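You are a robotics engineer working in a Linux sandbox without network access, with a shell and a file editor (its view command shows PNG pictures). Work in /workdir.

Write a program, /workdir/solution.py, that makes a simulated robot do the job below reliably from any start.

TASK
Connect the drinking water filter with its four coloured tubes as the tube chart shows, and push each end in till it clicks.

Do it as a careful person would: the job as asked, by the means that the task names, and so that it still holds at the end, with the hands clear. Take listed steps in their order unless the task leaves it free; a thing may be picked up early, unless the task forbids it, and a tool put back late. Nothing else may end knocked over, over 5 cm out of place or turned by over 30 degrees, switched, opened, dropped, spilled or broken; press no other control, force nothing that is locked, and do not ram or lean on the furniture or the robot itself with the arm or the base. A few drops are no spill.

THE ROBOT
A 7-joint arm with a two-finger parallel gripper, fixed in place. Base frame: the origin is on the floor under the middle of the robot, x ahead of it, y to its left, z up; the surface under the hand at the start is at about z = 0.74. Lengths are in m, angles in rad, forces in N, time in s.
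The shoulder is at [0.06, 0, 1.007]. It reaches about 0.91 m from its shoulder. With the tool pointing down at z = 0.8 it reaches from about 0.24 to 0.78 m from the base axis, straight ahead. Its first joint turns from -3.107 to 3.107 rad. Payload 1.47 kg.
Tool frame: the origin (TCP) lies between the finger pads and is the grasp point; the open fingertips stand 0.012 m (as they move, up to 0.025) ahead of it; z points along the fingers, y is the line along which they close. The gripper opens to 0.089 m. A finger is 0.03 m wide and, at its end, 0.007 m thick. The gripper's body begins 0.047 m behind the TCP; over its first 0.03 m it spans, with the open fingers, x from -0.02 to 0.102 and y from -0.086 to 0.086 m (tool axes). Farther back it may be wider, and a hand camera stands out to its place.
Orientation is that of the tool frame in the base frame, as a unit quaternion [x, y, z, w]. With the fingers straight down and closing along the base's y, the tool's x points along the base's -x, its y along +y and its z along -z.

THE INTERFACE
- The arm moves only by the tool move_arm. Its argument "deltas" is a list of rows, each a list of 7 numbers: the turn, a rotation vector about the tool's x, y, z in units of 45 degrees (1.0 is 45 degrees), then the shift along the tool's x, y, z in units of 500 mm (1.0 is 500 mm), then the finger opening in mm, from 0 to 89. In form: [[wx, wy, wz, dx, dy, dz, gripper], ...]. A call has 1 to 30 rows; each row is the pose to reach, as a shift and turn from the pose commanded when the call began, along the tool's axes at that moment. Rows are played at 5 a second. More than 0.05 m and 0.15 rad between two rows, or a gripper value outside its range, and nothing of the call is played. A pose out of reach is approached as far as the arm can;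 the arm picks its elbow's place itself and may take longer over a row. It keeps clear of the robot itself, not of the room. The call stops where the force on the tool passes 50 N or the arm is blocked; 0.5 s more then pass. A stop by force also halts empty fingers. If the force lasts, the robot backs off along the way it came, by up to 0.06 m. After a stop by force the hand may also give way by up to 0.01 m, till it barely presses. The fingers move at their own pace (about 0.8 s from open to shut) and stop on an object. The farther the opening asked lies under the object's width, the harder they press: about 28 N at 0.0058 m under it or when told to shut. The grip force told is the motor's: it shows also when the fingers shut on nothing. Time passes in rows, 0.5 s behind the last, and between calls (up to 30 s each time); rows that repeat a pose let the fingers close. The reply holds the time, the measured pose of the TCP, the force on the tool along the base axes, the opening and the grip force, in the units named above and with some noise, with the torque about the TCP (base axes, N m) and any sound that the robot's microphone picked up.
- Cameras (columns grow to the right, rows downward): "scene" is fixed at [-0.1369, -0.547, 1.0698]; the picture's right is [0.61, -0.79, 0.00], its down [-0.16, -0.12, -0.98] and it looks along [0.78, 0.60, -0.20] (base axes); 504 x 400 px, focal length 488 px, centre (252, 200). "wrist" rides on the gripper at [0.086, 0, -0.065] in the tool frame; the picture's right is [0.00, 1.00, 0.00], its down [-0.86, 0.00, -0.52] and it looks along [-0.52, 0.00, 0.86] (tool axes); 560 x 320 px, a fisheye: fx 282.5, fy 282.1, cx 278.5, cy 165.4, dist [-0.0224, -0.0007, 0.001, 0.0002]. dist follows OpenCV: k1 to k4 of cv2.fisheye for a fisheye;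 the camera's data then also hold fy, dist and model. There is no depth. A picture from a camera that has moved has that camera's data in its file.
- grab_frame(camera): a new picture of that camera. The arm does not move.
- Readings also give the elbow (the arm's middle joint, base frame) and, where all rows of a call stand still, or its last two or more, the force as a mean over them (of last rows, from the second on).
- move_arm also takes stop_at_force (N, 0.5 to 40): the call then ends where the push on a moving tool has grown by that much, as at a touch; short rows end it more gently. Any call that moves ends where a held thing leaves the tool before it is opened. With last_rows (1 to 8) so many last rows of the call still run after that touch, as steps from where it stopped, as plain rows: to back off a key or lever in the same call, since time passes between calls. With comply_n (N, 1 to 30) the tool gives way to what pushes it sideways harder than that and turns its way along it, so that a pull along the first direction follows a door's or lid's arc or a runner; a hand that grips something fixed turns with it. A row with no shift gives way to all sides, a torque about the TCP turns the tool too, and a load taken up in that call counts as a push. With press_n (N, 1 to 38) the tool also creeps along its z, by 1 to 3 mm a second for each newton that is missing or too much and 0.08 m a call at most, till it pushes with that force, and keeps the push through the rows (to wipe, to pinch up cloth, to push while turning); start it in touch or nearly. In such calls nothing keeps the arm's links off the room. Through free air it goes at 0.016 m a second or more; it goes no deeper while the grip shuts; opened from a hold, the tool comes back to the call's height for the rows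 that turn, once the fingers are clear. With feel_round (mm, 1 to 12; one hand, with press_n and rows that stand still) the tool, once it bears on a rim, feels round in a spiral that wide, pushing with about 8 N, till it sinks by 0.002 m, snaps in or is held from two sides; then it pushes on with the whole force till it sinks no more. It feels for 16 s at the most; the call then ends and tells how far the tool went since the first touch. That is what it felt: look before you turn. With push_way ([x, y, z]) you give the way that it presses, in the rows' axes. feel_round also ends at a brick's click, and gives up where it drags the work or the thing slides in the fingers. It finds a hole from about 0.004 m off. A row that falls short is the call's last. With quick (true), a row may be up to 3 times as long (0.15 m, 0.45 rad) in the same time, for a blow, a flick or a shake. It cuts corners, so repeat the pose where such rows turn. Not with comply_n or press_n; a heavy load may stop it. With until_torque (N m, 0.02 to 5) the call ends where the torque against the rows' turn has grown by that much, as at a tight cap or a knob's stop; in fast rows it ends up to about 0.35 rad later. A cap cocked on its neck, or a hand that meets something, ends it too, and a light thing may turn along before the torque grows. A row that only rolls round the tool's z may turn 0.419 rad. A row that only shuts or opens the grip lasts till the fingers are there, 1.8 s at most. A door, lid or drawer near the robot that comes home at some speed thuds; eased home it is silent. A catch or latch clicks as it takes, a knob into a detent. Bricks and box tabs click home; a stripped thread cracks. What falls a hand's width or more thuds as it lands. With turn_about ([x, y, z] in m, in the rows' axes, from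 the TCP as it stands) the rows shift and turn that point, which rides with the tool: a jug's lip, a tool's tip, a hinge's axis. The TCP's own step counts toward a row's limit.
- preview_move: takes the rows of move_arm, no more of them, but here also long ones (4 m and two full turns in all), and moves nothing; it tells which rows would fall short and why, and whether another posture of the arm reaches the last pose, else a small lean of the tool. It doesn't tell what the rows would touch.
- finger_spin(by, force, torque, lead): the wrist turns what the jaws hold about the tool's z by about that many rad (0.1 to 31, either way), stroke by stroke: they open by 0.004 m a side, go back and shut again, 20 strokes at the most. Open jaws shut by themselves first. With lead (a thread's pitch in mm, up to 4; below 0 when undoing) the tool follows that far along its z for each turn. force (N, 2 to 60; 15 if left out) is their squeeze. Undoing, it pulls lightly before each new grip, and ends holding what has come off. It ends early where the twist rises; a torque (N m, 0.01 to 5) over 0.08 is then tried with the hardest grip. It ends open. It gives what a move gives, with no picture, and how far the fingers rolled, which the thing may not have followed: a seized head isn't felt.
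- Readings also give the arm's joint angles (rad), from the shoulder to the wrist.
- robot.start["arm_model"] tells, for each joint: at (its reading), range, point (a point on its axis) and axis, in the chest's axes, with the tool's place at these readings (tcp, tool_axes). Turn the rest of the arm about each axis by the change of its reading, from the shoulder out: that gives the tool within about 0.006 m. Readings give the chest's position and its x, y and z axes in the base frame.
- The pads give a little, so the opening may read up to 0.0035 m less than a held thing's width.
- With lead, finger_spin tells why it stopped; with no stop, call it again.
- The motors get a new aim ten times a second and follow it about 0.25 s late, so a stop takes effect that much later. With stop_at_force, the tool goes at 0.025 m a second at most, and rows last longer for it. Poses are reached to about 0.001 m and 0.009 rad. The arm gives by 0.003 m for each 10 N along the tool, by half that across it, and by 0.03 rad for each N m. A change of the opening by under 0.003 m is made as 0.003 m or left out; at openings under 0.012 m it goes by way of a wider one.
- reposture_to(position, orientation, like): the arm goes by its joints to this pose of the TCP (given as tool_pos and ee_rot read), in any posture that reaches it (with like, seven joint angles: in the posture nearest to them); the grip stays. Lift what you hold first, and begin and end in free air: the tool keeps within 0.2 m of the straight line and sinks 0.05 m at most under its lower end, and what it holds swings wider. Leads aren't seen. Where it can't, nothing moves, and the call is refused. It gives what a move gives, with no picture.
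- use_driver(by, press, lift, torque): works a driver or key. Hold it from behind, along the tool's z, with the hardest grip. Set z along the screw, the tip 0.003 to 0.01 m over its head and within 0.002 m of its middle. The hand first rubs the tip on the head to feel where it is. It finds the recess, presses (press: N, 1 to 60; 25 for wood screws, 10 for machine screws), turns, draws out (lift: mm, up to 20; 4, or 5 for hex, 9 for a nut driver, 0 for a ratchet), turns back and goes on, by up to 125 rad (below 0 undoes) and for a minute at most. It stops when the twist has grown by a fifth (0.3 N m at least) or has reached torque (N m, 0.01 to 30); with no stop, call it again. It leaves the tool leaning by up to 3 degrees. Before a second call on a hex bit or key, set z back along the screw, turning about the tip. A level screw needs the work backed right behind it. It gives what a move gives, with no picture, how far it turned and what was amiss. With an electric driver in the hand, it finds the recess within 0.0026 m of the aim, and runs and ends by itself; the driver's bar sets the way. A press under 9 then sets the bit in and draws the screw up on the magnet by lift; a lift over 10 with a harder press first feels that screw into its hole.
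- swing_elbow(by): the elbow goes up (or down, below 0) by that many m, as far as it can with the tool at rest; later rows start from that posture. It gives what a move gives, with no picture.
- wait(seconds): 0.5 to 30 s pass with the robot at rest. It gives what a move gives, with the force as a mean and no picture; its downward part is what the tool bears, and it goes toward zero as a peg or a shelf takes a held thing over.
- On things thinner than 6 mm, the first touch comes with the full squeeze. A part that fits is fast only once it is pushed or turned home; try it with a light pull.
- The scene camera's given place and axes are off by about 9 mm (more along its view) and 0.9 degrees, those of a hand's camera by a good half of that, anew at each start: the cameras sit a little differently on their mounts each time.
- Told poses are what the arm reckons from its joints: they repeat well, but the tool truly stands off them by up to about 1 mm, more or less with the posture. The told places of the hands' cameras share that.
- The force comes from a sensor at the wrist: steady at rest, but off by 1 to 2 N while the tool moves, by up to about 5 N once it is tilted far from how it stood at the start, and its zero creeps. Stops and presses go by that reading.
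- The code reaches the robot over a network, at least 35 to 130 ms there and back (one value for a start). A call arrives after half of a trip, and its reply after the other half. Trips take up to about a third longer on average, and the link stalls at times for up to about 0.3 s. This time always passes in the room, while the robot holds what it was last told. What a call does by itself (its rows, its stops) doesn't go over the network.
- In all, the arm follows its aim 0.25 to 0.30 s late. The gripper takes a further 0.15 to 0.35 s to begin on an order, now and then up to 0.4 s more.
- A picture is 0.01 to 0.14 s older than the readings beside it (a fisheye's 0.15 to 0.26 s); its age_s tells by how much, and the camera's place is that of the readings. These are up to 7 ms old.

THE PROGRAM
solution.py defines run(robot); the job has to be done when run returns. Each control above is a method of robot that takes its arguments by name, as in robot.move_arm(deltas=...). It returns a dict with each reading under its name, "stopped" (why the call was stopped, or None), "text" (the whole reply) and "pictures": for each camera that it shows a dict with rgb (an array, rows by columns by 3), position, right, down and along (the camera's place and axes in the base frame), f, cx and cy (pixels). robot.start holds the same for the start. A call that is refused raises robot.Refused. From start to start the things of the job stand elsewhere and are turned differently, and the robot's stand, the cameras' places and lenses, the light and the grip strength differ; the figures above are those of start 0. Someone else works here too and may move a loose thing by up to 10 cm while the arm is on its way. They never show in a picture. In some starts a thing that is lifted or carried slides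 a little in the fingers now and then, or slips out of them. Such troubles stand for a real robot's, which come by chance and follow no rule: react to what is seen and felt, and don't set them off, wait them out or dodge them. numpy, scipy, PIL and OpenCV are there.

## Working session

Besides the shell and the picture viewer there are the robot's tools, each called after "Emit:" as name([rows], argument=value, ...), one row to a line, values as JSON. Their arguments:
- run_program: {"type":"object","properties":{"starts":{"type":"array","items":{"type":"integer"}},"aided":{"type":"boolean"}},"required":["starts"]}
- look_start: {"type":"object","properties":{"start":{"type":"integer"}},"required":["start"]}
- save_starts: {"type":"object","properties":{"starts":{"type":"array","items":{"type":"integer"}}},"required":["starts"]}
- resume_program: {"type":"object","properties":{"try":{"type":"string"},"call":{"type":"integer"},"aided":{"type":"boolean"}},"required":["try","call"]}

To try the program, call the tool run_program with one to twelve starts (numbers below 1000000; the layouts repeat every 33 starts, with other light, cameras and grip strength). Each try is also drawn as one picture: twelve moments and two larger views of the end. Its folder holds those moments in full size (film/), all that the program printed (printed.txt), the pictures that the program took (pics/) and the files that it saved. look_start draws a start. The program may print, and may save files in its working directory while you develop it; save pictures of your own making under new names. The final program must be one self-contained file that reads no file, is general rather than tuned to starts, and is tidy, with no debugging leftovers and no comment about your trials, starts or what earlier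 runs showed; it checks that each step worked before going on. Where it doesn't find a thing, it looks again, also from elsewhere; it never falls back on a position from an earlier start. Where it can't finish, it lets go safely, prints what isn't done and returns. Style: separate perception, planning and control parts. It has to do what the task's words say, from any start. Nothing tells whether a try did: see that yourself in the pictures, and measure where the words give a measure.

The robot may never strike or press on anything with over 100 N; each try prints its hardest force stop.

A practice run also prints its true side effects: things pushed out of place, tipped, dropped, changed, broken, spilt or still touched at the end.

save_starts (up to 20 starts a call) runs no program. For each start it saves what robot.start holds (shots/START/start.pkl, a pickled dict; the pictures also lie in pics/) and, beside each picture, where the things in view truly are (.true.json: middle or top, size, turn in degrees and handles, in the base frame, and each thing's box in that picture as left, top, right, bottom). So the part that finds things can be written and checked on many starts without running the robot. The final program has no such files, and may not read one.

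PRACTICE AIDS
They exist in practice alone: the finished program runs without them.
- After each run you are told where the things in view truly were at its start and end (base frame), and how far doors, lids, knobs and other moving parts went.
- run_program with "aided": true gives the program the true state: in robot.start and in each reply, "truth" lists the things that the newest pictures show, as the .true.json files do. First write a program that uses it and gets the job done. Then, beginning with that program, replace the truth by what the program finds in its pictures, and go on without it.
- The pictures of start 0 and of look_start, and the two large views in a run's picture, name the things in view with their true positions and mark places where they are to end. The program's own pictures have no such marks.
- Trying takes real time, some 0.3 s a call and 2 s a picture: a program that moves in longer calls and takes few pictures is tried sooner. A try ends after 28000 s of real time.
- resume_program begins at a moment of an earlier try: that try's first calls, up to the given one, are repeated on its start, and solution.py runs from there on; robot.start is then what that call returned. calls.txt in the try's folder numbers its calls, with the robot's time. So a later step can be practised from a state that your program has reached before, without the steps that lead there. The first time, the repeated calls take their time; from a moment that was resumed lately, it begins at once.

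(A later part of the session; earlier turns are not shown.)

```bash
cd /workdir && cat src/e_ends.py src/g_geom.py
```

```text
class End:
    """A tube end: the front of its sleeve, and the way its stem points."""

    def __init__(self, shoulder, axis):
        self.shoulder, self.axis, self.match, self.views = np.array(shoulder, float), unit(axis), 0.0, []
        self.middle = self.shoulder - self.axis * SLEEVE_LENGTH / 2

    def moved(self, motion):
        """The same end after a rigid motion, given as a function of points."""
        return End(motion(self.shoulder), motion(self.shoulder + self.axis) - motion(self.shoulder))


def draw_end(end, place, rays, blur, spread=0.0):
    """For rays from a place: how much they show an end's colour, and whether they pass near its outline."""
    offset = place - end.shoulder
    cos = rays @ end.axis
    sin = np.sqrt(np.maximum(1 - cos * cos, 1e-4))
    aside = np.abs(rays @ np.cross(end.axis, offset)) / sin
    along = (offset @ end.axis - (rays @ offset) * cos) / (sin * sin)

    def inside(front, back, radius):
        bulge = np.sqrt(np.maximum(radius ** 2 - aside ** 2, 0)) * np.abs(cos)
        return np.minimum(radius - aside, np.minimum(front - along, along - back) * sin + bulge)

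    colour = np.zeros(len(rays))
    for front, back, radius, coloured in END_PARTS[::-1 if (end.middle - place) @ end.axis < 0 else 1]:
        edge = spread if coloured else -spread
        colour += (coloured - colour) * np.clip(0.5 + (inside(front, back, radius) + edge) / blur, 0, 1)
    return colour, inside(0.006, -0.045, SLEEVE_RADIUS + 0.004) > 0


def patch_of(view, end, colour):
    """Rays and colour of the unhidden pixels round an end, and their spacing there."""
    pixel = np.linalg.norm(end.middle - view.place) / view.focal[0]
    stride, reach = max(1, int(0.0009 / pixel)), int(0.04 / pixel)
    uv = np.mgrid[-reach:reach + 1:stride, -reach:reach + 1:stride].reshape(2, -1).T + view.project(end.middle).astype(int)
    uv = uv[view.shows(uv)]
    rays = view.ray(uv)
    near = draw_end(end, view.place, rays, pixel)[1]
    return view.place, rays[near], view.share(colour)[uv[near, 1], uv[near, 0]], 2.2 * pixel


def overlap(end, patch):
    """From 0 to 1: how well an end explains the colour round it."""
    place, rays, seen, blur = patch
    drawn = draw_end(end, place, rays, blur)[0]
    return np.minimum(drawn, seen).sum() / (np.maximum(drawn, seen).sum() + 5)


def fit_end(views, guess, colour, level=None):
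    """The end that best explains the views; with a level, one that lies flat with its axis at that height."""
    end = guess
    for widen in (3.0, 1.5, 1.0):
        patches = [patch_of(view, end, colour) for view in views]
        across = np.linalg.svd(end.axis[None])[2][1:]
        start = end

        def moved(x):
            axis = unit(start.axis + x[3:5] @ across / 0.02)
            return End(start.middle + x[:3] + axis * SLEEVE_LENGTH / 2, axis)

        def misfit(x):
            trial = moved(x)
            terms = [draw_end(trial, place, rays, blur * widen, x[5])[0] - seen for place, rays, seen, blur in patches]
            flat = [] if level is None else [(trial.middle[2] - level) / 0.0001, trial.axis[2] / 0.005]
            return np.concatenate(terms + [flat, x / 0.01, [x[5] / 0.001]])

        end = moved(least_squares(misfit, np.zeros(6), jac=lambda x: slopes(misfit, x), x_scale=0.001,
                                  max_nfev=12, ftol=1e-3).x)
    end.match, end.views = float(np.mean([overlap(end, patch_of(view, end, colour)) for view in views])), views
    return end


def lies_flat(end, level):
    return abs(end.axis[2]) < 0.1 and abs(end.middle[2] - level) < 0.003


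def slopes(function, x, step=5e-5):
    here = function(x)
    return np.column_stack([(function(x + shift) - here) / step for shift in np.eye(len(x)) * step])


def sleeve_likeness(view, colour, points):
    """From 0 to 1: whether the colour is as thick as a sleeve where the points are seen; nan where hidden."""
    radius = (view.values(view.thickness(colour), points) + 0.5) * np.linalg.norm(points - view.place, axis=1) / view.focal[0]
    return np.clip(np.minimum(radius - 0.004, 0.017 - radius) / 0.003, 0, 1)


def thick_spots(view, colour):
    """Pixels where a colour is locally at its thickest."""
    thickness = view.thickness(colour)
    peaks = (thickness >= 2.5) & (thickness >= cv2.dilate(thickness, np.ones((5, 5))))
    return np.argwhere(peaks)[:, ::-1]


def best_apart(points, scores, gap, count):
    """The best of some points that lie a gap apart."""
    chosen = []
    while len(chosen) < count and len(points):
        chosen.append(points[scores.argmax()])
        far = np.linalg.norm(points - chosen[-1], axis=1) > gap
        points, scores = points[far], scores[far]
    return chosen


def likely_axes(views, colour, spot, axes):
    """The ways a stem may point from a spot: colour runs on behind it as a tube, and stops ahead."""
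    offsets = np.array([-0.042, -0.036, -0.03, -0.025, -0.008, 0.008, 0.021, 0.027])
    weights = np.array([0.5, 1.0, 1.0, 1.0, 1.0, 1.0, -0.7, -0.7])
    points = spot + axes[:, None] * offsets[:, None]
    score = sum(view.sample(points, cv2.GaussianBlur(view.share(colour), (0, 0), 2.0)) @ weights for view in views)
    return best_apart(axes, score, 0.4, 3)


def parallax(views, point):
    """The widest angle between the lines of sight to a point."""
    sights = unit([view.place - point for view in views]).reshape(-1, 3)
    return np.arccos(np.min(sights @ sights.T, initial=1.0))


def find_ends(views, colour, allowed):
    """The ends of a colour that two or more views show, the best first."""
    depths = np.geomspace(0.08, 0.55, 260)
    points = np.concatenate([(view.place + view.ray(thick_spots(view, colour))[:, None] * depths[:, None]).reshape(-1, 3)
                             for view in views])
    points = points[allowed(points)]
    likeness = np.sort([np.nan_to_num(sleeve_likeness(view, colour, points)) for view in views], axis=0)
    agreed = likeness[-2] > 0.4
    axes = unit([v for v in itertools.product(range(-8, 9), repeat=3) if np.abs(v).max() == 8])
    ends = []
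    for spot in best_apart(points[agreed], likeness.sum(0)[agreed], 0.016, 5):
        seeing = [view for view in views if sleeve_likeness(view, colour, spot[None])[0] > 0.4]
        if parallax(seeing, spot) > 0.3:
            ends += [refined(fit_end(seeing, End(spot + axis * SLEEVE_LENGTH / 2, axis), colour), colour)
                     for axis in likely_axes(seeing, colour, spot, axes)]
    distinct = []
    for end in sorted(ends, key=lambda end: -end.match - 0.06 * len(end.views)):
        own = [view for view in end.views if not any(in_line(view, end, other) for other in distinct)]
        if end.match > MIN_MATCH and len(own) >= 2:
            distinct.append(end)
    return distinct


def in_line(view, end, other):
    return np.linalg.norm(np.cross(unit(other.middle - view.place), end.middle - view.place)) < 0.012


def refined(end, colour):
    """An end fitted again without the view that shows it worst, if that is partly blocked and can be spared."""
    matches = [overlap(end, patch_of(view, end, colour)) for view in end.views]
    rest = [view for view, match in zip(end.views, matches) if match > min(matches)]
    return fit_end(rest, end, colour) if min(matches) < MIN_MATCH and parallax(rest, end.middle) > 0.3 else end


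def likely_places(views, colour, room, allowed):
    """Places worth a closer look: where an end may rest on the table or the filter."""
    points = []
    for view in views:
        rays, depths = view.ray(thick_spots(view, colour)), 0.08
        for _ in range(12):
            depths = np.minimum(depths + room.solid(view.place + rays * np.reshape(depths, (-1, 1))) - LYING_HEIGHT, 2.0)
        points.append(view.place + rays * depths[:, None])
    points = np.concatenate(points)
    points = points[allowed(points) & (points[:, 2] < room.filter.pose[2] + 0.02)]
    score = np.nansum([sleeve_likeness(view, colour, points) - 0.45 for view in views], axis=0)
    spots = np.array(best_apart(points[score > 0.2], score[score > 0.2], 0.016, 5)).reshape(-1, 3)
    places = []
    while len(spots):
        pair = np.flatnonzero(np.linalg.norm(spots - spots[0], axis=1) < 0.08)
        places.append(spots[pair[:2]].mean(0))
        spots = np.delete(spots, pair, axis=0)
    return places


def lying_tube(views, colour, level, allowed):
    """Points on a level that have a colour in at least two views."""
    points = np.concatenate([view.on_level(np.argwhere(view.thickness(colour) > 0)[::3, ::-1], level) for view in views])
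    points = np.unique(np.round(points[allowed(points)] / 0.003), axis=0) * 0.003
    votes = sum(np.nan_to_num(view.values(view.share(colour), points)) > 0.5 for view in views)
    return points[votes >= 2]


def tube_map(view, colour):
    """Where a view shows a tube's colour; nan on broad patches of it, which hide a tube."""
    broad = cv2.morphologyEx((view.thickness(colour) > 0).astype(np.uint8), cv2.MORPH_OPEN, np.ones((25, 25)))
    return np.where(cv2.dilate(broad, np.ones((9, 9))), np.nan, cv2.dilate(view.share(colour), np.ones((3, 3))))


def trace_tube(views, colour, top, allowed):
    """The middle line of a tube that rises from a port: what has its colour in all views that show it."""
    points = top + np.mgrid[-0.21:0.21:0.003, -0.21:0.21:0.003, -0.072:0.21:0.003].reshape(3, -1).T
    votes = np.zeros(len(points))
    for view in views:
        seen = view.values(tube_map(view, colour), points)
        possible = ~(seen < 0.5)
        points, votes = points[possible], (votes + (seen >= 0.5))[possible]
    points = points[(votes >= 2) & allowed(points)]
    middles = np.reshape([points[near].mean(0) for near in cKDTree(points).query_ball_point(points, 0.007)], (-1, 3))
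    points = np.concatenate([[top + UP * 0.04], np.unique(np.round(middles / 0.003), axis=0) * 0.003])
    cells, cell_of = np.unique(np.round(points / 0.01), axis=0, return_inverse=True)
    tree = cKDTree(cells)
    labels = connected_components(tree.sparse_distance_matrix(tree, 3.1, output_type="coo_matrix"))[1][cell_of.ravel()]
    return points[labels == labels[0]][1:]


def thinned(course, views, colour):
    """A traced tube without the points that more views speak against, unless that leaves a gap."""
    against = sum(view.values(cv2.dilate(tube_map(view, colour), np.ones((3, 3))), course) < 0.5 for view in views)
    least = [against[near].min() for near in cKDTree(course).query_ball_point(course, 0.022)]
    return course[against <= least]


def straight_pieces(points):
    """Straight pieces of a tube, each as a sleeve in its place would be."""
    pieces = []
    for centre in best_apart(points, np.zeros(len(points)), 0.015, 40):
        near = points[np.linalg.norm(points - centre, axis=1) < 0.02]
        if len(near) > 10:
            spreads, axes = np.linalg.eigh(np.cov(near.T))
            if spreads[1] < 0.0032 ** 2 and spreads[2] > 0.009 ** 2:
                pieces += [End(near.mean(0) + axis * SLEEVE_LENGTH / 2, axis) for axis in (axes[:, 2], -axes[:, 2])]
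    return pieces


def colour_near(view, colour, spot, radius):
    """The area of a colour that a view shows round a spot."""
    rays = view.ray(np.argwhere(view.thickness(colour) > 0)[:, ::-1])
    distance = np.linalg.norm(spot - view.place)
    return np.sum(np.linalg.norm(rays * distance + view.place - spot, axis=1) < radius) * (distance / view.focal[0]) ** 2


def plug_height(view, colour, top):
    """How far a sleeve stands over a port's top, infinite where none is seen."""
    heights = np.arange(-0.003, STEM_LENGTH, 0.0005)
    patch = patch_of(view, End(top + UP * 0.003, -UP), colour)
    matches = [overlap(End(top + UP * height, -UP), patch) for height in heights]
    print("  plug", colour, round(max(matches), 2), round(heights[np.argmax(matches)] * 1000, 1))  #DBG
    return heights[np.argmax(matches)] if max(matches) > 0.45 else np.inf


def standing_height(views, colour, top):
    """A plug's height over its port from several views: infinite if the port is empty, None if they do not tell."""
    plug = End(top + UP * 0.002, -UP)
    seeing = [view for view in views if overlap(plug, patch_of(view, plug, colour)) > 0.3]
    if parallax(seeing, top) > 0.3:
        plug = refined(fit_end(seeing, plug, colour), colour)
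        print("   stand", len(plug.views), round(plug.match, 2), ((plug.shoulder - top) * 1000).round(1))  #DBG
        return plug.middle[2] - SLEEVE_LENGTH / 2 - top[2] if plug.match > 0.75 else None
    return np.inf if not seeing and any(find_ring(view, top, 0.004) is not None for view in views) else None

class Pose:
    """A place of the TCP with the hand's azimuth (not wrapped, as the wrist has stops), pitch and roll."""

    def __init__(self, position, angles):
        self.position, self.angles = np.array(position, float), np.array([*angles, 0.0][:3], float)
        self.frame = hand_frame(*self.angles)

    @staticmethod
    def holding(point, target, angles):
        """The pose that puts a point of the tool frame on a target."""
        pose = Pose(target, angles)
        pose.position -= pose.frame @ point
        return pose

    def at(self, points):
        return self.position + np.asarray(points) @ self.frame.T

    def shifted(self, shift):
        return Pose(self.position + shift, self.angles)

    def turned(self, vector, about):
        angles = hand_angles(turn(vector) @ self.frame)
        angles[0] = self.angles[0] + wrap(angles[0] - self.angles[0])
        return Pose(about + turn(vector) @ (self.position - about), angles)

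    def backed(self, distance):
        return self.shifted(-distance * self.frame[:, 2])

    def levelled(self, most):
        return Pose(self.position, [self.angles[0], *np.clip(self.angles[1:], -most, most)])

    def distance(self, other):
        return np.linalg.norm(self.position - other.position) + 0.1 * np.linalg.norm(self.angles - other.angles)

    def towards(self, goal, step=0.04, turn_step=0.12):
        """Evenly spaced poses on the way to a goal."""
        shift, swing = goal.position - self.position, goal.angles - self.angles
        count = int(max(1, np.ceil(np.linalg.norm(shift) / step), np.ceil(np.abs(swing).sum() / turn_step)))
        return [Pose(self.position + shift * k / count, self.angles + swing * k / count) for k in range(1, count + 1)]

    def bearing(self):
        return azimuth_of(self.position - SHOULDER)

    def stretch(self):
        """How far the wrist is from the shoulder."""
        back = SHOULDER - self.at([0.0, 0.0, -0.247])
        along = back @ self.frame[:, 2]
        return np.hypot(along, np.sqrt(max(back @ back - along ** 2, 0)) - 0.076)

    def strain(self):
        """0 for a pose that is easily reached, up to 1 at the arm's limits, infinite beyond."""
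        stretch, twist = self.stretch(), abs(self.angles[0] - self.bearing())
        if not STRETCH[0] <= stretch <= STRETCH[1] or twist > MAX_TWIST + 0.02:
            return np.inf
        return max(0.0, (stretch - 0.58) / 0.05, (0.24 - stretch) / 0.08, (twist - 2.6) / 0.5)

    def unwound(self, near=None):
        """The same pose with its azimuth within the wrist's stops, on the side of the azimuth `near`."""
        near = self.bearing() if near is None else near
        azimuth = np.clip(near + wrap(self.angles[0] - near), self.bearing() - MAX_TWIST, self.bearing() + MAX_TWIST)
        return Pose(self.position, [azimuth, *self.angles[1:]])

    def in_reach(self):
        """The nearest pose towards or away from the shoulder that the arm reaches."""
        pose = self
        for _ in range(6):
            excess = pose.stretch() - np.clip(pose.stretch(), *STRETCH)
            if excess:
                pose = pose.shifted(-1.1 * excess * heading(pose.bearing()))
        return pose


def viewpoint(target, distance, azimuth, tilt):
    """The pose from which the hand camera sees a target above the fingers, looking `tilt` off the vertical."""
    sight = CAMERA_PITCH - 0.14
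    return Pose.holding(CAMERA_AT + distance * np.array([-np.sin(sight), 0.0, np.cos(sight)]), target, [azimuth, sight - tilt])


class Hold:
    """How an end sits in the fingers: its shoulder and axis in the tool frame."""

    def __init__(self, shoulder, lean):
        self.shoulder, self.lean = np.array(shoulder, float), lean
        self.axis = np.array([np.sin(lean), 0.0, np.cos(lean)])
        self.back = np.array([np.cos(lean), 0.0, -np.sin(lean)])

    @staticmethod
    def planned(lean, depth):
        """The fingers' corners reach `depth` past the axis and stay clear of the port when the end is home."""
        hold = Hold([-0.015, 0.0, 0.025], lean)
        hold.shoulder += depth * hold.back + (min((depth + 0.0066) * np.tan(lean), 0.03 * np.sin(lean)) + 0.003) * hold.axis
        return hold

    @staticmethod
    def centred(lean, depth):
        """The middle of the sleeve lies at the middle of the fingertips, whose corners reach `depth` past it."""
        hold = Hold([0.0, 0.0, 0.025], lean)
        hold.shoulder += (depth - 0.015 * abs(np.cos(lean))) * hold.back + SLEEVE_LENGTH / 2 * hold.axis
        return hold

    @staticmethod
    def pressing(lean):
        """The "shoulder" is the place of the fingertips that bears on a sleeve's back."""
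        return Hold([0.011, 0.0, 0.025], max(lean, 0.5))

    @staticmethod
    def taken(pose, end):
        """The hold after the fingers have centred an end at this pose."""
        middle, axis = (end.middle - pose.position) @ pose.frame * [1, 0, 1], unit(end.axis @ pose.frame * [1, 0, 1])
        return Hold(middle + axis * SLEEVE_LENGTH / 2, np.arctan2(axis[0], axis[2]))

    def on(self, end, side, near=None):
        """The pose that holds an end so, with the hand towards `side` of it."""
        back = unit(side - end.axis * (side @ end.axis))
        frame = (np.outer(end.axis, self.axis) + np.outer(back, self.back)
                 + np.outer(np.cross(end.axis, back), np.cross(self.axis, self.back)))
        angles = Pose(end.shoulder - frame @ self.shoulder, hand_angles(frame)).unwound(near).angles
        return Pose.holding(self.shoulder - self.axis * SLEEVE_LENGTH / 2, end.middle, angles)

    def upright(self, shoulder, azimuth):
        """The pose that holds the end stem down."""
        return Pose.holding(self.shoulder, shoulder, [azimuth, -self.lean])

    def end(self, pose):
        return End(pose.at(self.shoulder), pose.frame @ self.axis)



def holds(kind, leans, depths):
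    """Holds with their costs, from the costs of leans (in degrees) and of depths."""
    return [(kind(np.radians(lean), depth), leans[lean] + depths[depth]) for lean in leans for depth in depths]


EASY_HOLD = Hold.planned(0.65, 0.011)
FIRST_HOLDS = holds(Hold.planned, {32: 0.3, 39: 0.0, 45: 0.2, 53: 1.2}, {0.0064: 0.4, 0.011: 0.0})
SECOND_HOLDS = holds(Hold.planned, {25: 0.8, 32: 0.0, 39: 0.1, 45: 0.4, 52: 1.2, 60: 2.0, 68: 2.8}, {0.0064: 0.9, 0.012: 0.0})
MOVING_HOLDS = holds(Hold.centred, {45: 0.6, 65: 0.0, 85: 0.0, 105: 0.3}, {0.0052: 0.4, 0.011: 0.0})
PIECE_HOLDS = holds(Hold.centred, {70: 0.5, 90: 0.0}, {0.0052: 0.0})
```

```bash
cd /workdir && cat src/h_room.py src/k_arm.py dev/dbg.py
```

```text
def arch(first, second, length):
    """Points along a tube of this length that runs between two ends."""
    a, b = (end.shoulder - 0.033 * end.axis for end in (first, second))
    t = np.linspace(0, 1, 40)[:, None]
    for reach in np.arange(0.02, 0.3, 0.01):
        points = (1 - t) ** 3 * a + 3 * (1 - t) * t * ((1 - t) * (a - reach * first.axis) + t * (b - reach * second.axis)) + t ** 3 * b
        if np.linalg.norm(np.diff(points, axis=0), axis=1).sum() > length:
            break
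    return points


def hanging_tube(tube, plug, end):
    """Points that cover where a half-connected tube is likely to be: two legs up to a bend that leans outwards."""
    out, t = heading(azimuth_of(end.middle - plug.middle)), np.linspace(0, 1, 24)[:, None]
    bends = [plug.shoulder + tube.reach * (out + lean * np.cross(UP, out)) + tube.rise * (1 - abs(lean)) * UP for lean in (-0.2, 0, 0.2)]
    legs = [(leg.shoulder - 0.033 * leg.axis, -0.18 * tube.length * leg.axis) for leg in (plug, end)]
    return np.concatenate([(1 - t * t) * foot + 2 * t * (1 - t) * way + t * t * bend for foot, way in legs for bend in bends])


Hanging = namedtuple("Hanging", "end course")


class Room:
    """What the hand has to keep off: solid things, and the tubes, which give way."""

    def __init__(self, filter_, ends=(), tubes=(), arches=()):
        self.filter, self.ends, self.tube_points, self.arches = filter_, list(ends), list(tubes), list(arches)
        self.sleeves = np.array([end.shoulder - d * end.axis for end in ends for d in (0.003, 0.013, 0.023)]).reshape(-1, 3)
        self.tubes = cKDTree(np.concatenate([np.zeros((1, 3)), *tubes]))

    def adding(self, ends=(), tubes=()):
        return Room(self.filter, self.ends + list(ends), self.tube_points + list(tubes), self.arches)

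    def floor(self, point):
        """The height of the board or the table under a point."""
        x, y, _ = np.abs(self.filter.to_local(point))
        return self.filter.table_z + (BOARD_HEIGHT if x < 0.112 and y < 0.215 else 0.0)

    def solid(self, points):
        """Distance from the table, the filter, the sleeves and the chart."""
        x, y, z = np.moveaxis(self.filter.to_local(points), -1, 0)
        row, mirrored, side = x - np.clip(np.rint(x / 0.072), -1, 1) * 0.072, x * np.sign(y) + 0.072, np.abs(y)

        def outside(*gaps):
            return np.sqrt(sum(np.maximum(gap, 0) ** 2 for gap in gaps))

        parts = [z, outside(np.abs(x) - 0.112, side - 0.215, z - BOARD_HEIGHT),
                 outside(np.hypot(row, z - 0.045) - 0.027, side - 0.108),
                 outside(np.hypot(row, side - 0.125) - 0.0105, z - PORT_HEIGHT),
                 outside(np.hypot(mirrored, side - 0.185) - 0.0105, z - PORT_HEIGHT),
                 outside(np.abs(mirrored) - 0.014, np.abs(side - 0.192) - 0.021, z - 0.042),
                 outside(0.94 * (0.135 - x) + 0.34 * z, side - 0.3, z - 0.28)]
        parts += [np.linalg.norm(points - sleeve, axis=-1) - 0.009 for sleeve in self.sleeves]
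        return np.min(parts, axis=0)

    def soft(self, points):
        """Distance from the tubes; a finished arch counts as thicker the higher it is, as it may lean to a side."""
        distances = [self.tubes.query(points, distance_upper_bound=0.1)[0]]
        for course in self.arches:
            gaps = cdist(points.reshape(-1, 3), course) - ARCH_SWAY * (course[:, 2] - course[0, 2])
            distances.append(gaps.min(1).reshape(points.shape[:-1]))
        return np.min(distances, axis=0) - TUBE_RADIUS

    def gaps(self, poses):
        """For each pose and each ball of the hand: the gap to the solid things, and to the tubes."""
        balls = hand_balls(OPENING)
        centres = np.array([pose.at(balls[:, :3]) for pose in poses])
        return self.solid(centres) - balls[:, 3], self.soft(centres) - balls[:, 3]

    def tightness(self, poses, pad_gap=0.002):
        """For each pose: 0 with room all round the hand, more where it is tight, infinite where it collides."""
        solid, soft = self.gaps(poses)
        pads, rest = solid[:, :PADS].min(1), solid[:, PADS:].min(1)
        cost = (2 * np.clip(1 - rest / 0.015, 0, 1) ** 2 + np.clip(1 - soft.min(1) / 0.012, 0, 3.5) ** 2
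                + 4 * np.clip(-soft[:, :PADS].min(1) / 0.002, 0, 1))
        return np.where((pads < pad_gap) | (rest < 0.003), np.inf, cost + 0.7 * np.clip(1 - (pads - pad_gap) / 0.006, 0, 1))



class Scene:
    """What is known of the filter and the tubes."""

    def __init__(self, filter_):
        self.filter, self.plugged, self.proud = filter_, set(), set()
        self.places = {tube: [] for tube in TUBES}
        self.lying = {tube: np.zeros((0, 3)) for tube in TUBES}
        self.hanging = {}

    def plugs(self, tube):
        return [End(self.filter.port(port), -UP) for port in tube.ports if port in self.plugged]

    def record(self, port, height):
        """Keep how high a sleeve stands in a port: home, proud of it, or not there at all."""
        self.plugged = self.plugged | {port} if np.isfinite(height) else self.plugged - {port}
        self.proud = self.proud | {port} if HOME_HEIGHT < height < np.inf else self.proud - {port}

    def move_filter(self, filter_):
        def motion(points):
            return filter_.to_base(self.filter.to_local(points))

        self.hanging = {tube: Hanging(end.moved(motion), motion(course)) for tube, (end, course) in self.hanging.items()}
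        self.filter = filter_

    def crowding(self, tube, top):
        """For each of AZIMUTHS: how much a plugged tube leads towards a hand at its port."""
        return 3 * np.maximum(np.cos(AZIMUTHS - azimuth_of(self.course(tube).mean(0) - top)), 0)

    def course(self, tube):
        """Points along a tube."""
        plugs = self.plugs(tube)
        if len(plugs) == 2:
            return arch(*plugs, tube.length)
        return self.hanging[tube].course if plugs else self.lying[tube]

    def room(self, without=None):
        tubes = [tube for tube in TUBES if tube is not without]
        ends = [plug for tube in TUBES for plug in self.plugs(tube)]
        ends += [self.hanging[tube].end for tube in tubes if len(self.plugs(tube)) == 1]
        return Room(self.filter, ends, [self.course(tube) for tube in tubes if len(self.plugs(tube)) < 2],
                    [self.course(tube) for tube in tubes if len(self.plugs(tube)) == 2])

    def free(self, points):
        """Whether a loose end or tube can be at these points."""
        x, y, z = points.T
        inside = (x > 0.15) & (x < 0.95) & (np.abs(y) < 0.6) & (z > self.filter.table_z) & (z < 1.03)
        plugs = [End(self.filter.port(port) + UP * height, -UP) for port in self.plugged for height in (0.0, 0.008)]
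        inside[inside] = Room(self.filter, plugs).solid(points[inside]) > 0.003
        return inside

    def note(self, views):
        """Keep what some views show of the tubes that lie on the table."""
        for tube in TUBES:
            if not self.plugs(tube):
                old = self.lying[tube]
                unseen = np.isnan([view.values(view.clear, old) for view in views]).sum(0) > len(views) - 2
                seen = lying_tube(views, tube.colour, self.filter.table_z + 0.005, self.free)
                self.lying[tube] = np.concatenate([old[unseen], seen])

class Trouble(Exception):
    """A step did not work out."""


class Arm:
    """Moves the hand through poses and keeps the newest readings."""

    def __init__(self, robot):
        self.robot, self.clicks = robot, 0
        self.opening = min(robot.start["gripper_width"], 0.089)
        if robot.start["grip_force"] > 10: self.opening = 0.0  #DBG
        self._read(robot.start, azimuth_of(robot.start["tool_pos"] - SHOULDER) - robot.start["joint angles"][6])
        self.aim = self.pose

    def _read(self, reply, azimuth):
        self.reply = reply
        self.clicks += any(line.startswith("heard") and ("snap" in line or "click" in line) for line in reply["text"].splitlines())
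        self.width = reply["gripper_width"]
        self.wrench = np.array([reply["contact_force"], reply["ft_torque"]], float)
        self.pose = Pose(reply["tool_pos"], hand_angles(Rotation.from_quat(reply["ee_rot"]).as_matrix()))
        self.pose.angles[0] = azimuth + wrap(self.pose.angles[0] - azimuth)

    def _rows(self, poses):
        return [[*map(float, Rotation.from_matrix(self.aim.frame.T @ pose.frame).as_rotvec() / (np.pi / 4)),
                 *map(float, (pose.position - self.aim.position) @ self.aim.frame / 0.5), self.opening * 1000]
                for pose in poses]

    def play(self, poses, **options):
        """Run through poses; False if the arm stopped or fell short."""
        poses = [pose for a, b in zip([self.aim] + poses, poses) for pose in a.towards(b, 0.048, 0.145)]
        for first in range(0, len(poses), 30):
            part = poses[first:first + 30]
            self._read(self.robot.move_arm(deltas=self._rows(part), **options), part[len(part) // 2].angles[0])
            dbg_move(self, part[-1])  #DBG
            if self.reply["stopped"] or "out of reach" in self.reply["text"] or "press_n" in options:
                self.aim = self.pose
                return False
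            self.aim = part[-1]
        return True

    def go(self, goal, rest=0, step=0.04, **options):
        return self.play(self.aim.towards(goal, step) + [goal] * rest, **options)

    def reached(self, poses):
        """The number of the pose that the hand is nearest to."""
        return int(np.argmin([pose.distance(self.pose) for pose in poses]))

    def feel(self, poses, force=4):
        """Run slowly through poses; False where something resists twice, as a single stop may be the sensor's drift."""
        stuck = None
        while not self.play(poses, stop_at_force=force):
            if not self.reply["stopped"] or stuck and stuck.distance(self.pose) < 0.02:
                return False
            stuck, poses = self.pose, poses[self.reached(poses):]
        return True

    def follow(self, route, room):
        """Run along a route, feeling the way near tubes and just after; go back where something resists."""
        route = [self.aim] + route + route[-1:] * 2
        near = room.gaps(route)[1].min(1) < 0.012
        for careful, part in itertools.groupby(range(1, len(route)), lambda i: near[max(i - 3, 0):i + 1].any()):
            poses = [route[i] for i in part]
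            if not (self.feel(poses) if careful else self.play(poses)):
                if self.reply["stopped"]:
                    print("   RESISTS")  #DBG
                    self.play(route[:max(self.reached(route), 1)][::-1])
                return False
        return True

    def settled_wrench(self):
        """The force and the torque at rest, as a mean of a few readings."""
        readings = [self.robot.wait(seconds=0.5) for _ in range(3)]
        return np.mean([[reading["contact_force"], reading["ft_torque"]] for reading in readings], axis=0)

    def grip(self, opening):
        self.opening = opening
        self.play([self.aim] * 4)

    def drifted(self):
        """Whether the elbow or the wrist has wandered off the upright posture, as they do over many moves."""
        joints = self.reply["joint angles"]
        return abs(joints[2]) > 0.9 or abs(joints[4]) > 1.7 or abs(joints[6] + self.aim.angles[0] - self.aim.bearing()) > 1.7

    def rise(self, room):
        """Take the hand up into free air; where a tube holds it, slip out sideways first."""
        if self.follow(plan_route(self.aim, station_over(self.aim), room), room) or self.pose.position[2] > STATION_Z - 0.06:
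            return
        start = self.aim
        for way in (0.0, -1.0, -1j, 1j, 1.0):
            aside = start.shifted(0.07 * abs(way) * heading(start.angles[0] + np.angle(way))).in_reach()
            route = [start] + through(start, aside, aside.shifted(UP * (STATION_Z - aside.position[2])).in_reach())
            solid = room.gaps(route)[0].min(1)
            if solid.min() >= min(solid[0], 0.005):
                if self.feel(route) or self.pose.position[2] > STATION_Z - 0.06:
                    return
                print("   HELD", way)  #DBG
                self.play(route[:max(self.reached(route), 1)][::-1])
        raise Trouble("the hand is caught")

    def straighten(self, pose, room):
        """Rise into free air and go to a pose there, arriving with the elbow up."""
        self.rise(room)
        like = [pose.bearing(), 0.0, 0.0, 1.8, 0.0, 1.3, pose.bearing() - pose.angles[0]]
        try:
            reply = self.robot.reposture_to(position=pose.position.tolist(), like=[float(angle) for angle in like],
                                            orientation=Rotation.from_matrix(pose.frame).as_quat().tolist())
        except self.robot.Refused as refusal:
            print("The arm keeps its posture:", refusal)
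            return
        self._read(reply, pose.angles[0])
        print("   reposture")  #DBG
        dbg_move(self, pose)  #DBG
        self.aim = self.pose if reply["stopped"] else pose

    def travel(self, goal, room):
        """Take the empty hand to a goal and let it settle there; False if it did not get there."""
        if not self.drifted() and self.follow(plan_route(self.aim, goal, room), room) and not self.drifted():
            return True
        self.straighten(station_over(goal), room)
        return self.follow(plan_route(self.aim, goal, room), room)

import pickle, sys
np.set_printoptions(suppress=True, precision=4, linewidth=200)
CAP = 1300
class Cap(Exception): pass
DBG = {"n": 0, "truth": None}
import builtins, os
_log = None if sys.argv[0].endswith('.py') and os.path.exists('mklib.sh') or sys.argv[0] in ('-', '-c') and os.path.exists('mklib.sh') else open('log.txt', 'w', buffering=1)
def print(*a, **k):
    builtins.print(*a, **k, file=_log)
    if _log and a and isinstance(a[0], str) and a[0].startswith(('Not done', 'All eight', 'Stopping')): builtins.print(*a)
def dbg_move(s, goal):
    r = s.reply
    if r['t'] > CAP: raise Cap()
    extra = [l for l in r['text'].split('\n') if l.split(':')[0] not in ('t','mean force','tool_pos','ee_rot','contact_force','ft_torque','gripper_width','grip_force','joint angles','elbow','chest position','chest axes',"joints allow a turn about the tool's z of")]
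    print('   t=%.1f' % r['t'], s.pose.position.round(4), np.degrees(s.pose.angles).round().astype(int), 'err', ((s.pose.position - goal.position) * 1000).round(1), 'F', r['contact_force'], 'T', r['ft_torque'], 'w', r['gripper_width'], 'q', np.round(r['joint angles'], 1), 'el %.2f' % r['elbow'][2], *extra)
def dbg_state(job):
    DBG['states'] = DBG.get('states', 0) + 1
    sc = job.scene
    print(' STATE', DBG['states'], 'call', DBG.get('calls'))
    pickle.dump(dict(mount=job.eyes.mount, cast=job.eyes.cast, pose=sc.filter.pose, plugged=sc.plugged, places={t.colour: p for t, p in sc.places.items()}, hanging={t.colour: (e.shoulder, e.axis, c) for t, (e, c) in sc.hanging.items()}, az=job.arm.aim.angles[0]), open('state%02d.pk' % DBG['states'], 'wb'))
def dbg_pic(arm, reply, mount, cast, name=None, cam='wrist'):
    f = sys._getframe(2)
    while f.f_code.co_name in ('look_from', '<listcomp>'): f = f.f_back
    name = name or f.f_code.co_name
    print('   pic', DBG['n'] + 1, name, *[l for l in reply['text'].split('\n') if 'heard' in l]); DBG['n'] += 1; DBG['truth'] = reply.get('truth')
    pickle.dump({'pic': dict(reply['pictures'][cam]), 'p': arm.pose.position, 'R': arm.pose.frame, 'truth': reply.get('truth'), 'w': arm.width, 'mount': mount, 'cast': cast}, open('%03d_%s_%s.pkl' % (DBG['n'], name, cam), 'wb'))
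def dbg_end(e, col, tag=''):
    T = [t for t in DBG['truth'] or [] if t['name'] == col + ' tube end']
    c = e.shoulder - 0.0054 * e.axis
    s = ''
    if T:
        t = min(T, key=lambda t: np.linalg.norm(t['centre'] - c)); s = 'err %s true yaw %s tilt %s' % (np.round((c - t['centre']) * 1000, 1), t.get('yaw'), t.get('tilt'))
    print(' END', tag, col, 'm%.2f' % e.match, e.shoulder.round(4), 'az+90 %.0f' % np.degrees(wrap(np.arctan2(e.axis[1], e.axis[0]) + np.pi / 2)), 'tilt %.1f' % np.degrees(np.arccos(-e.axis[2])), s)
```

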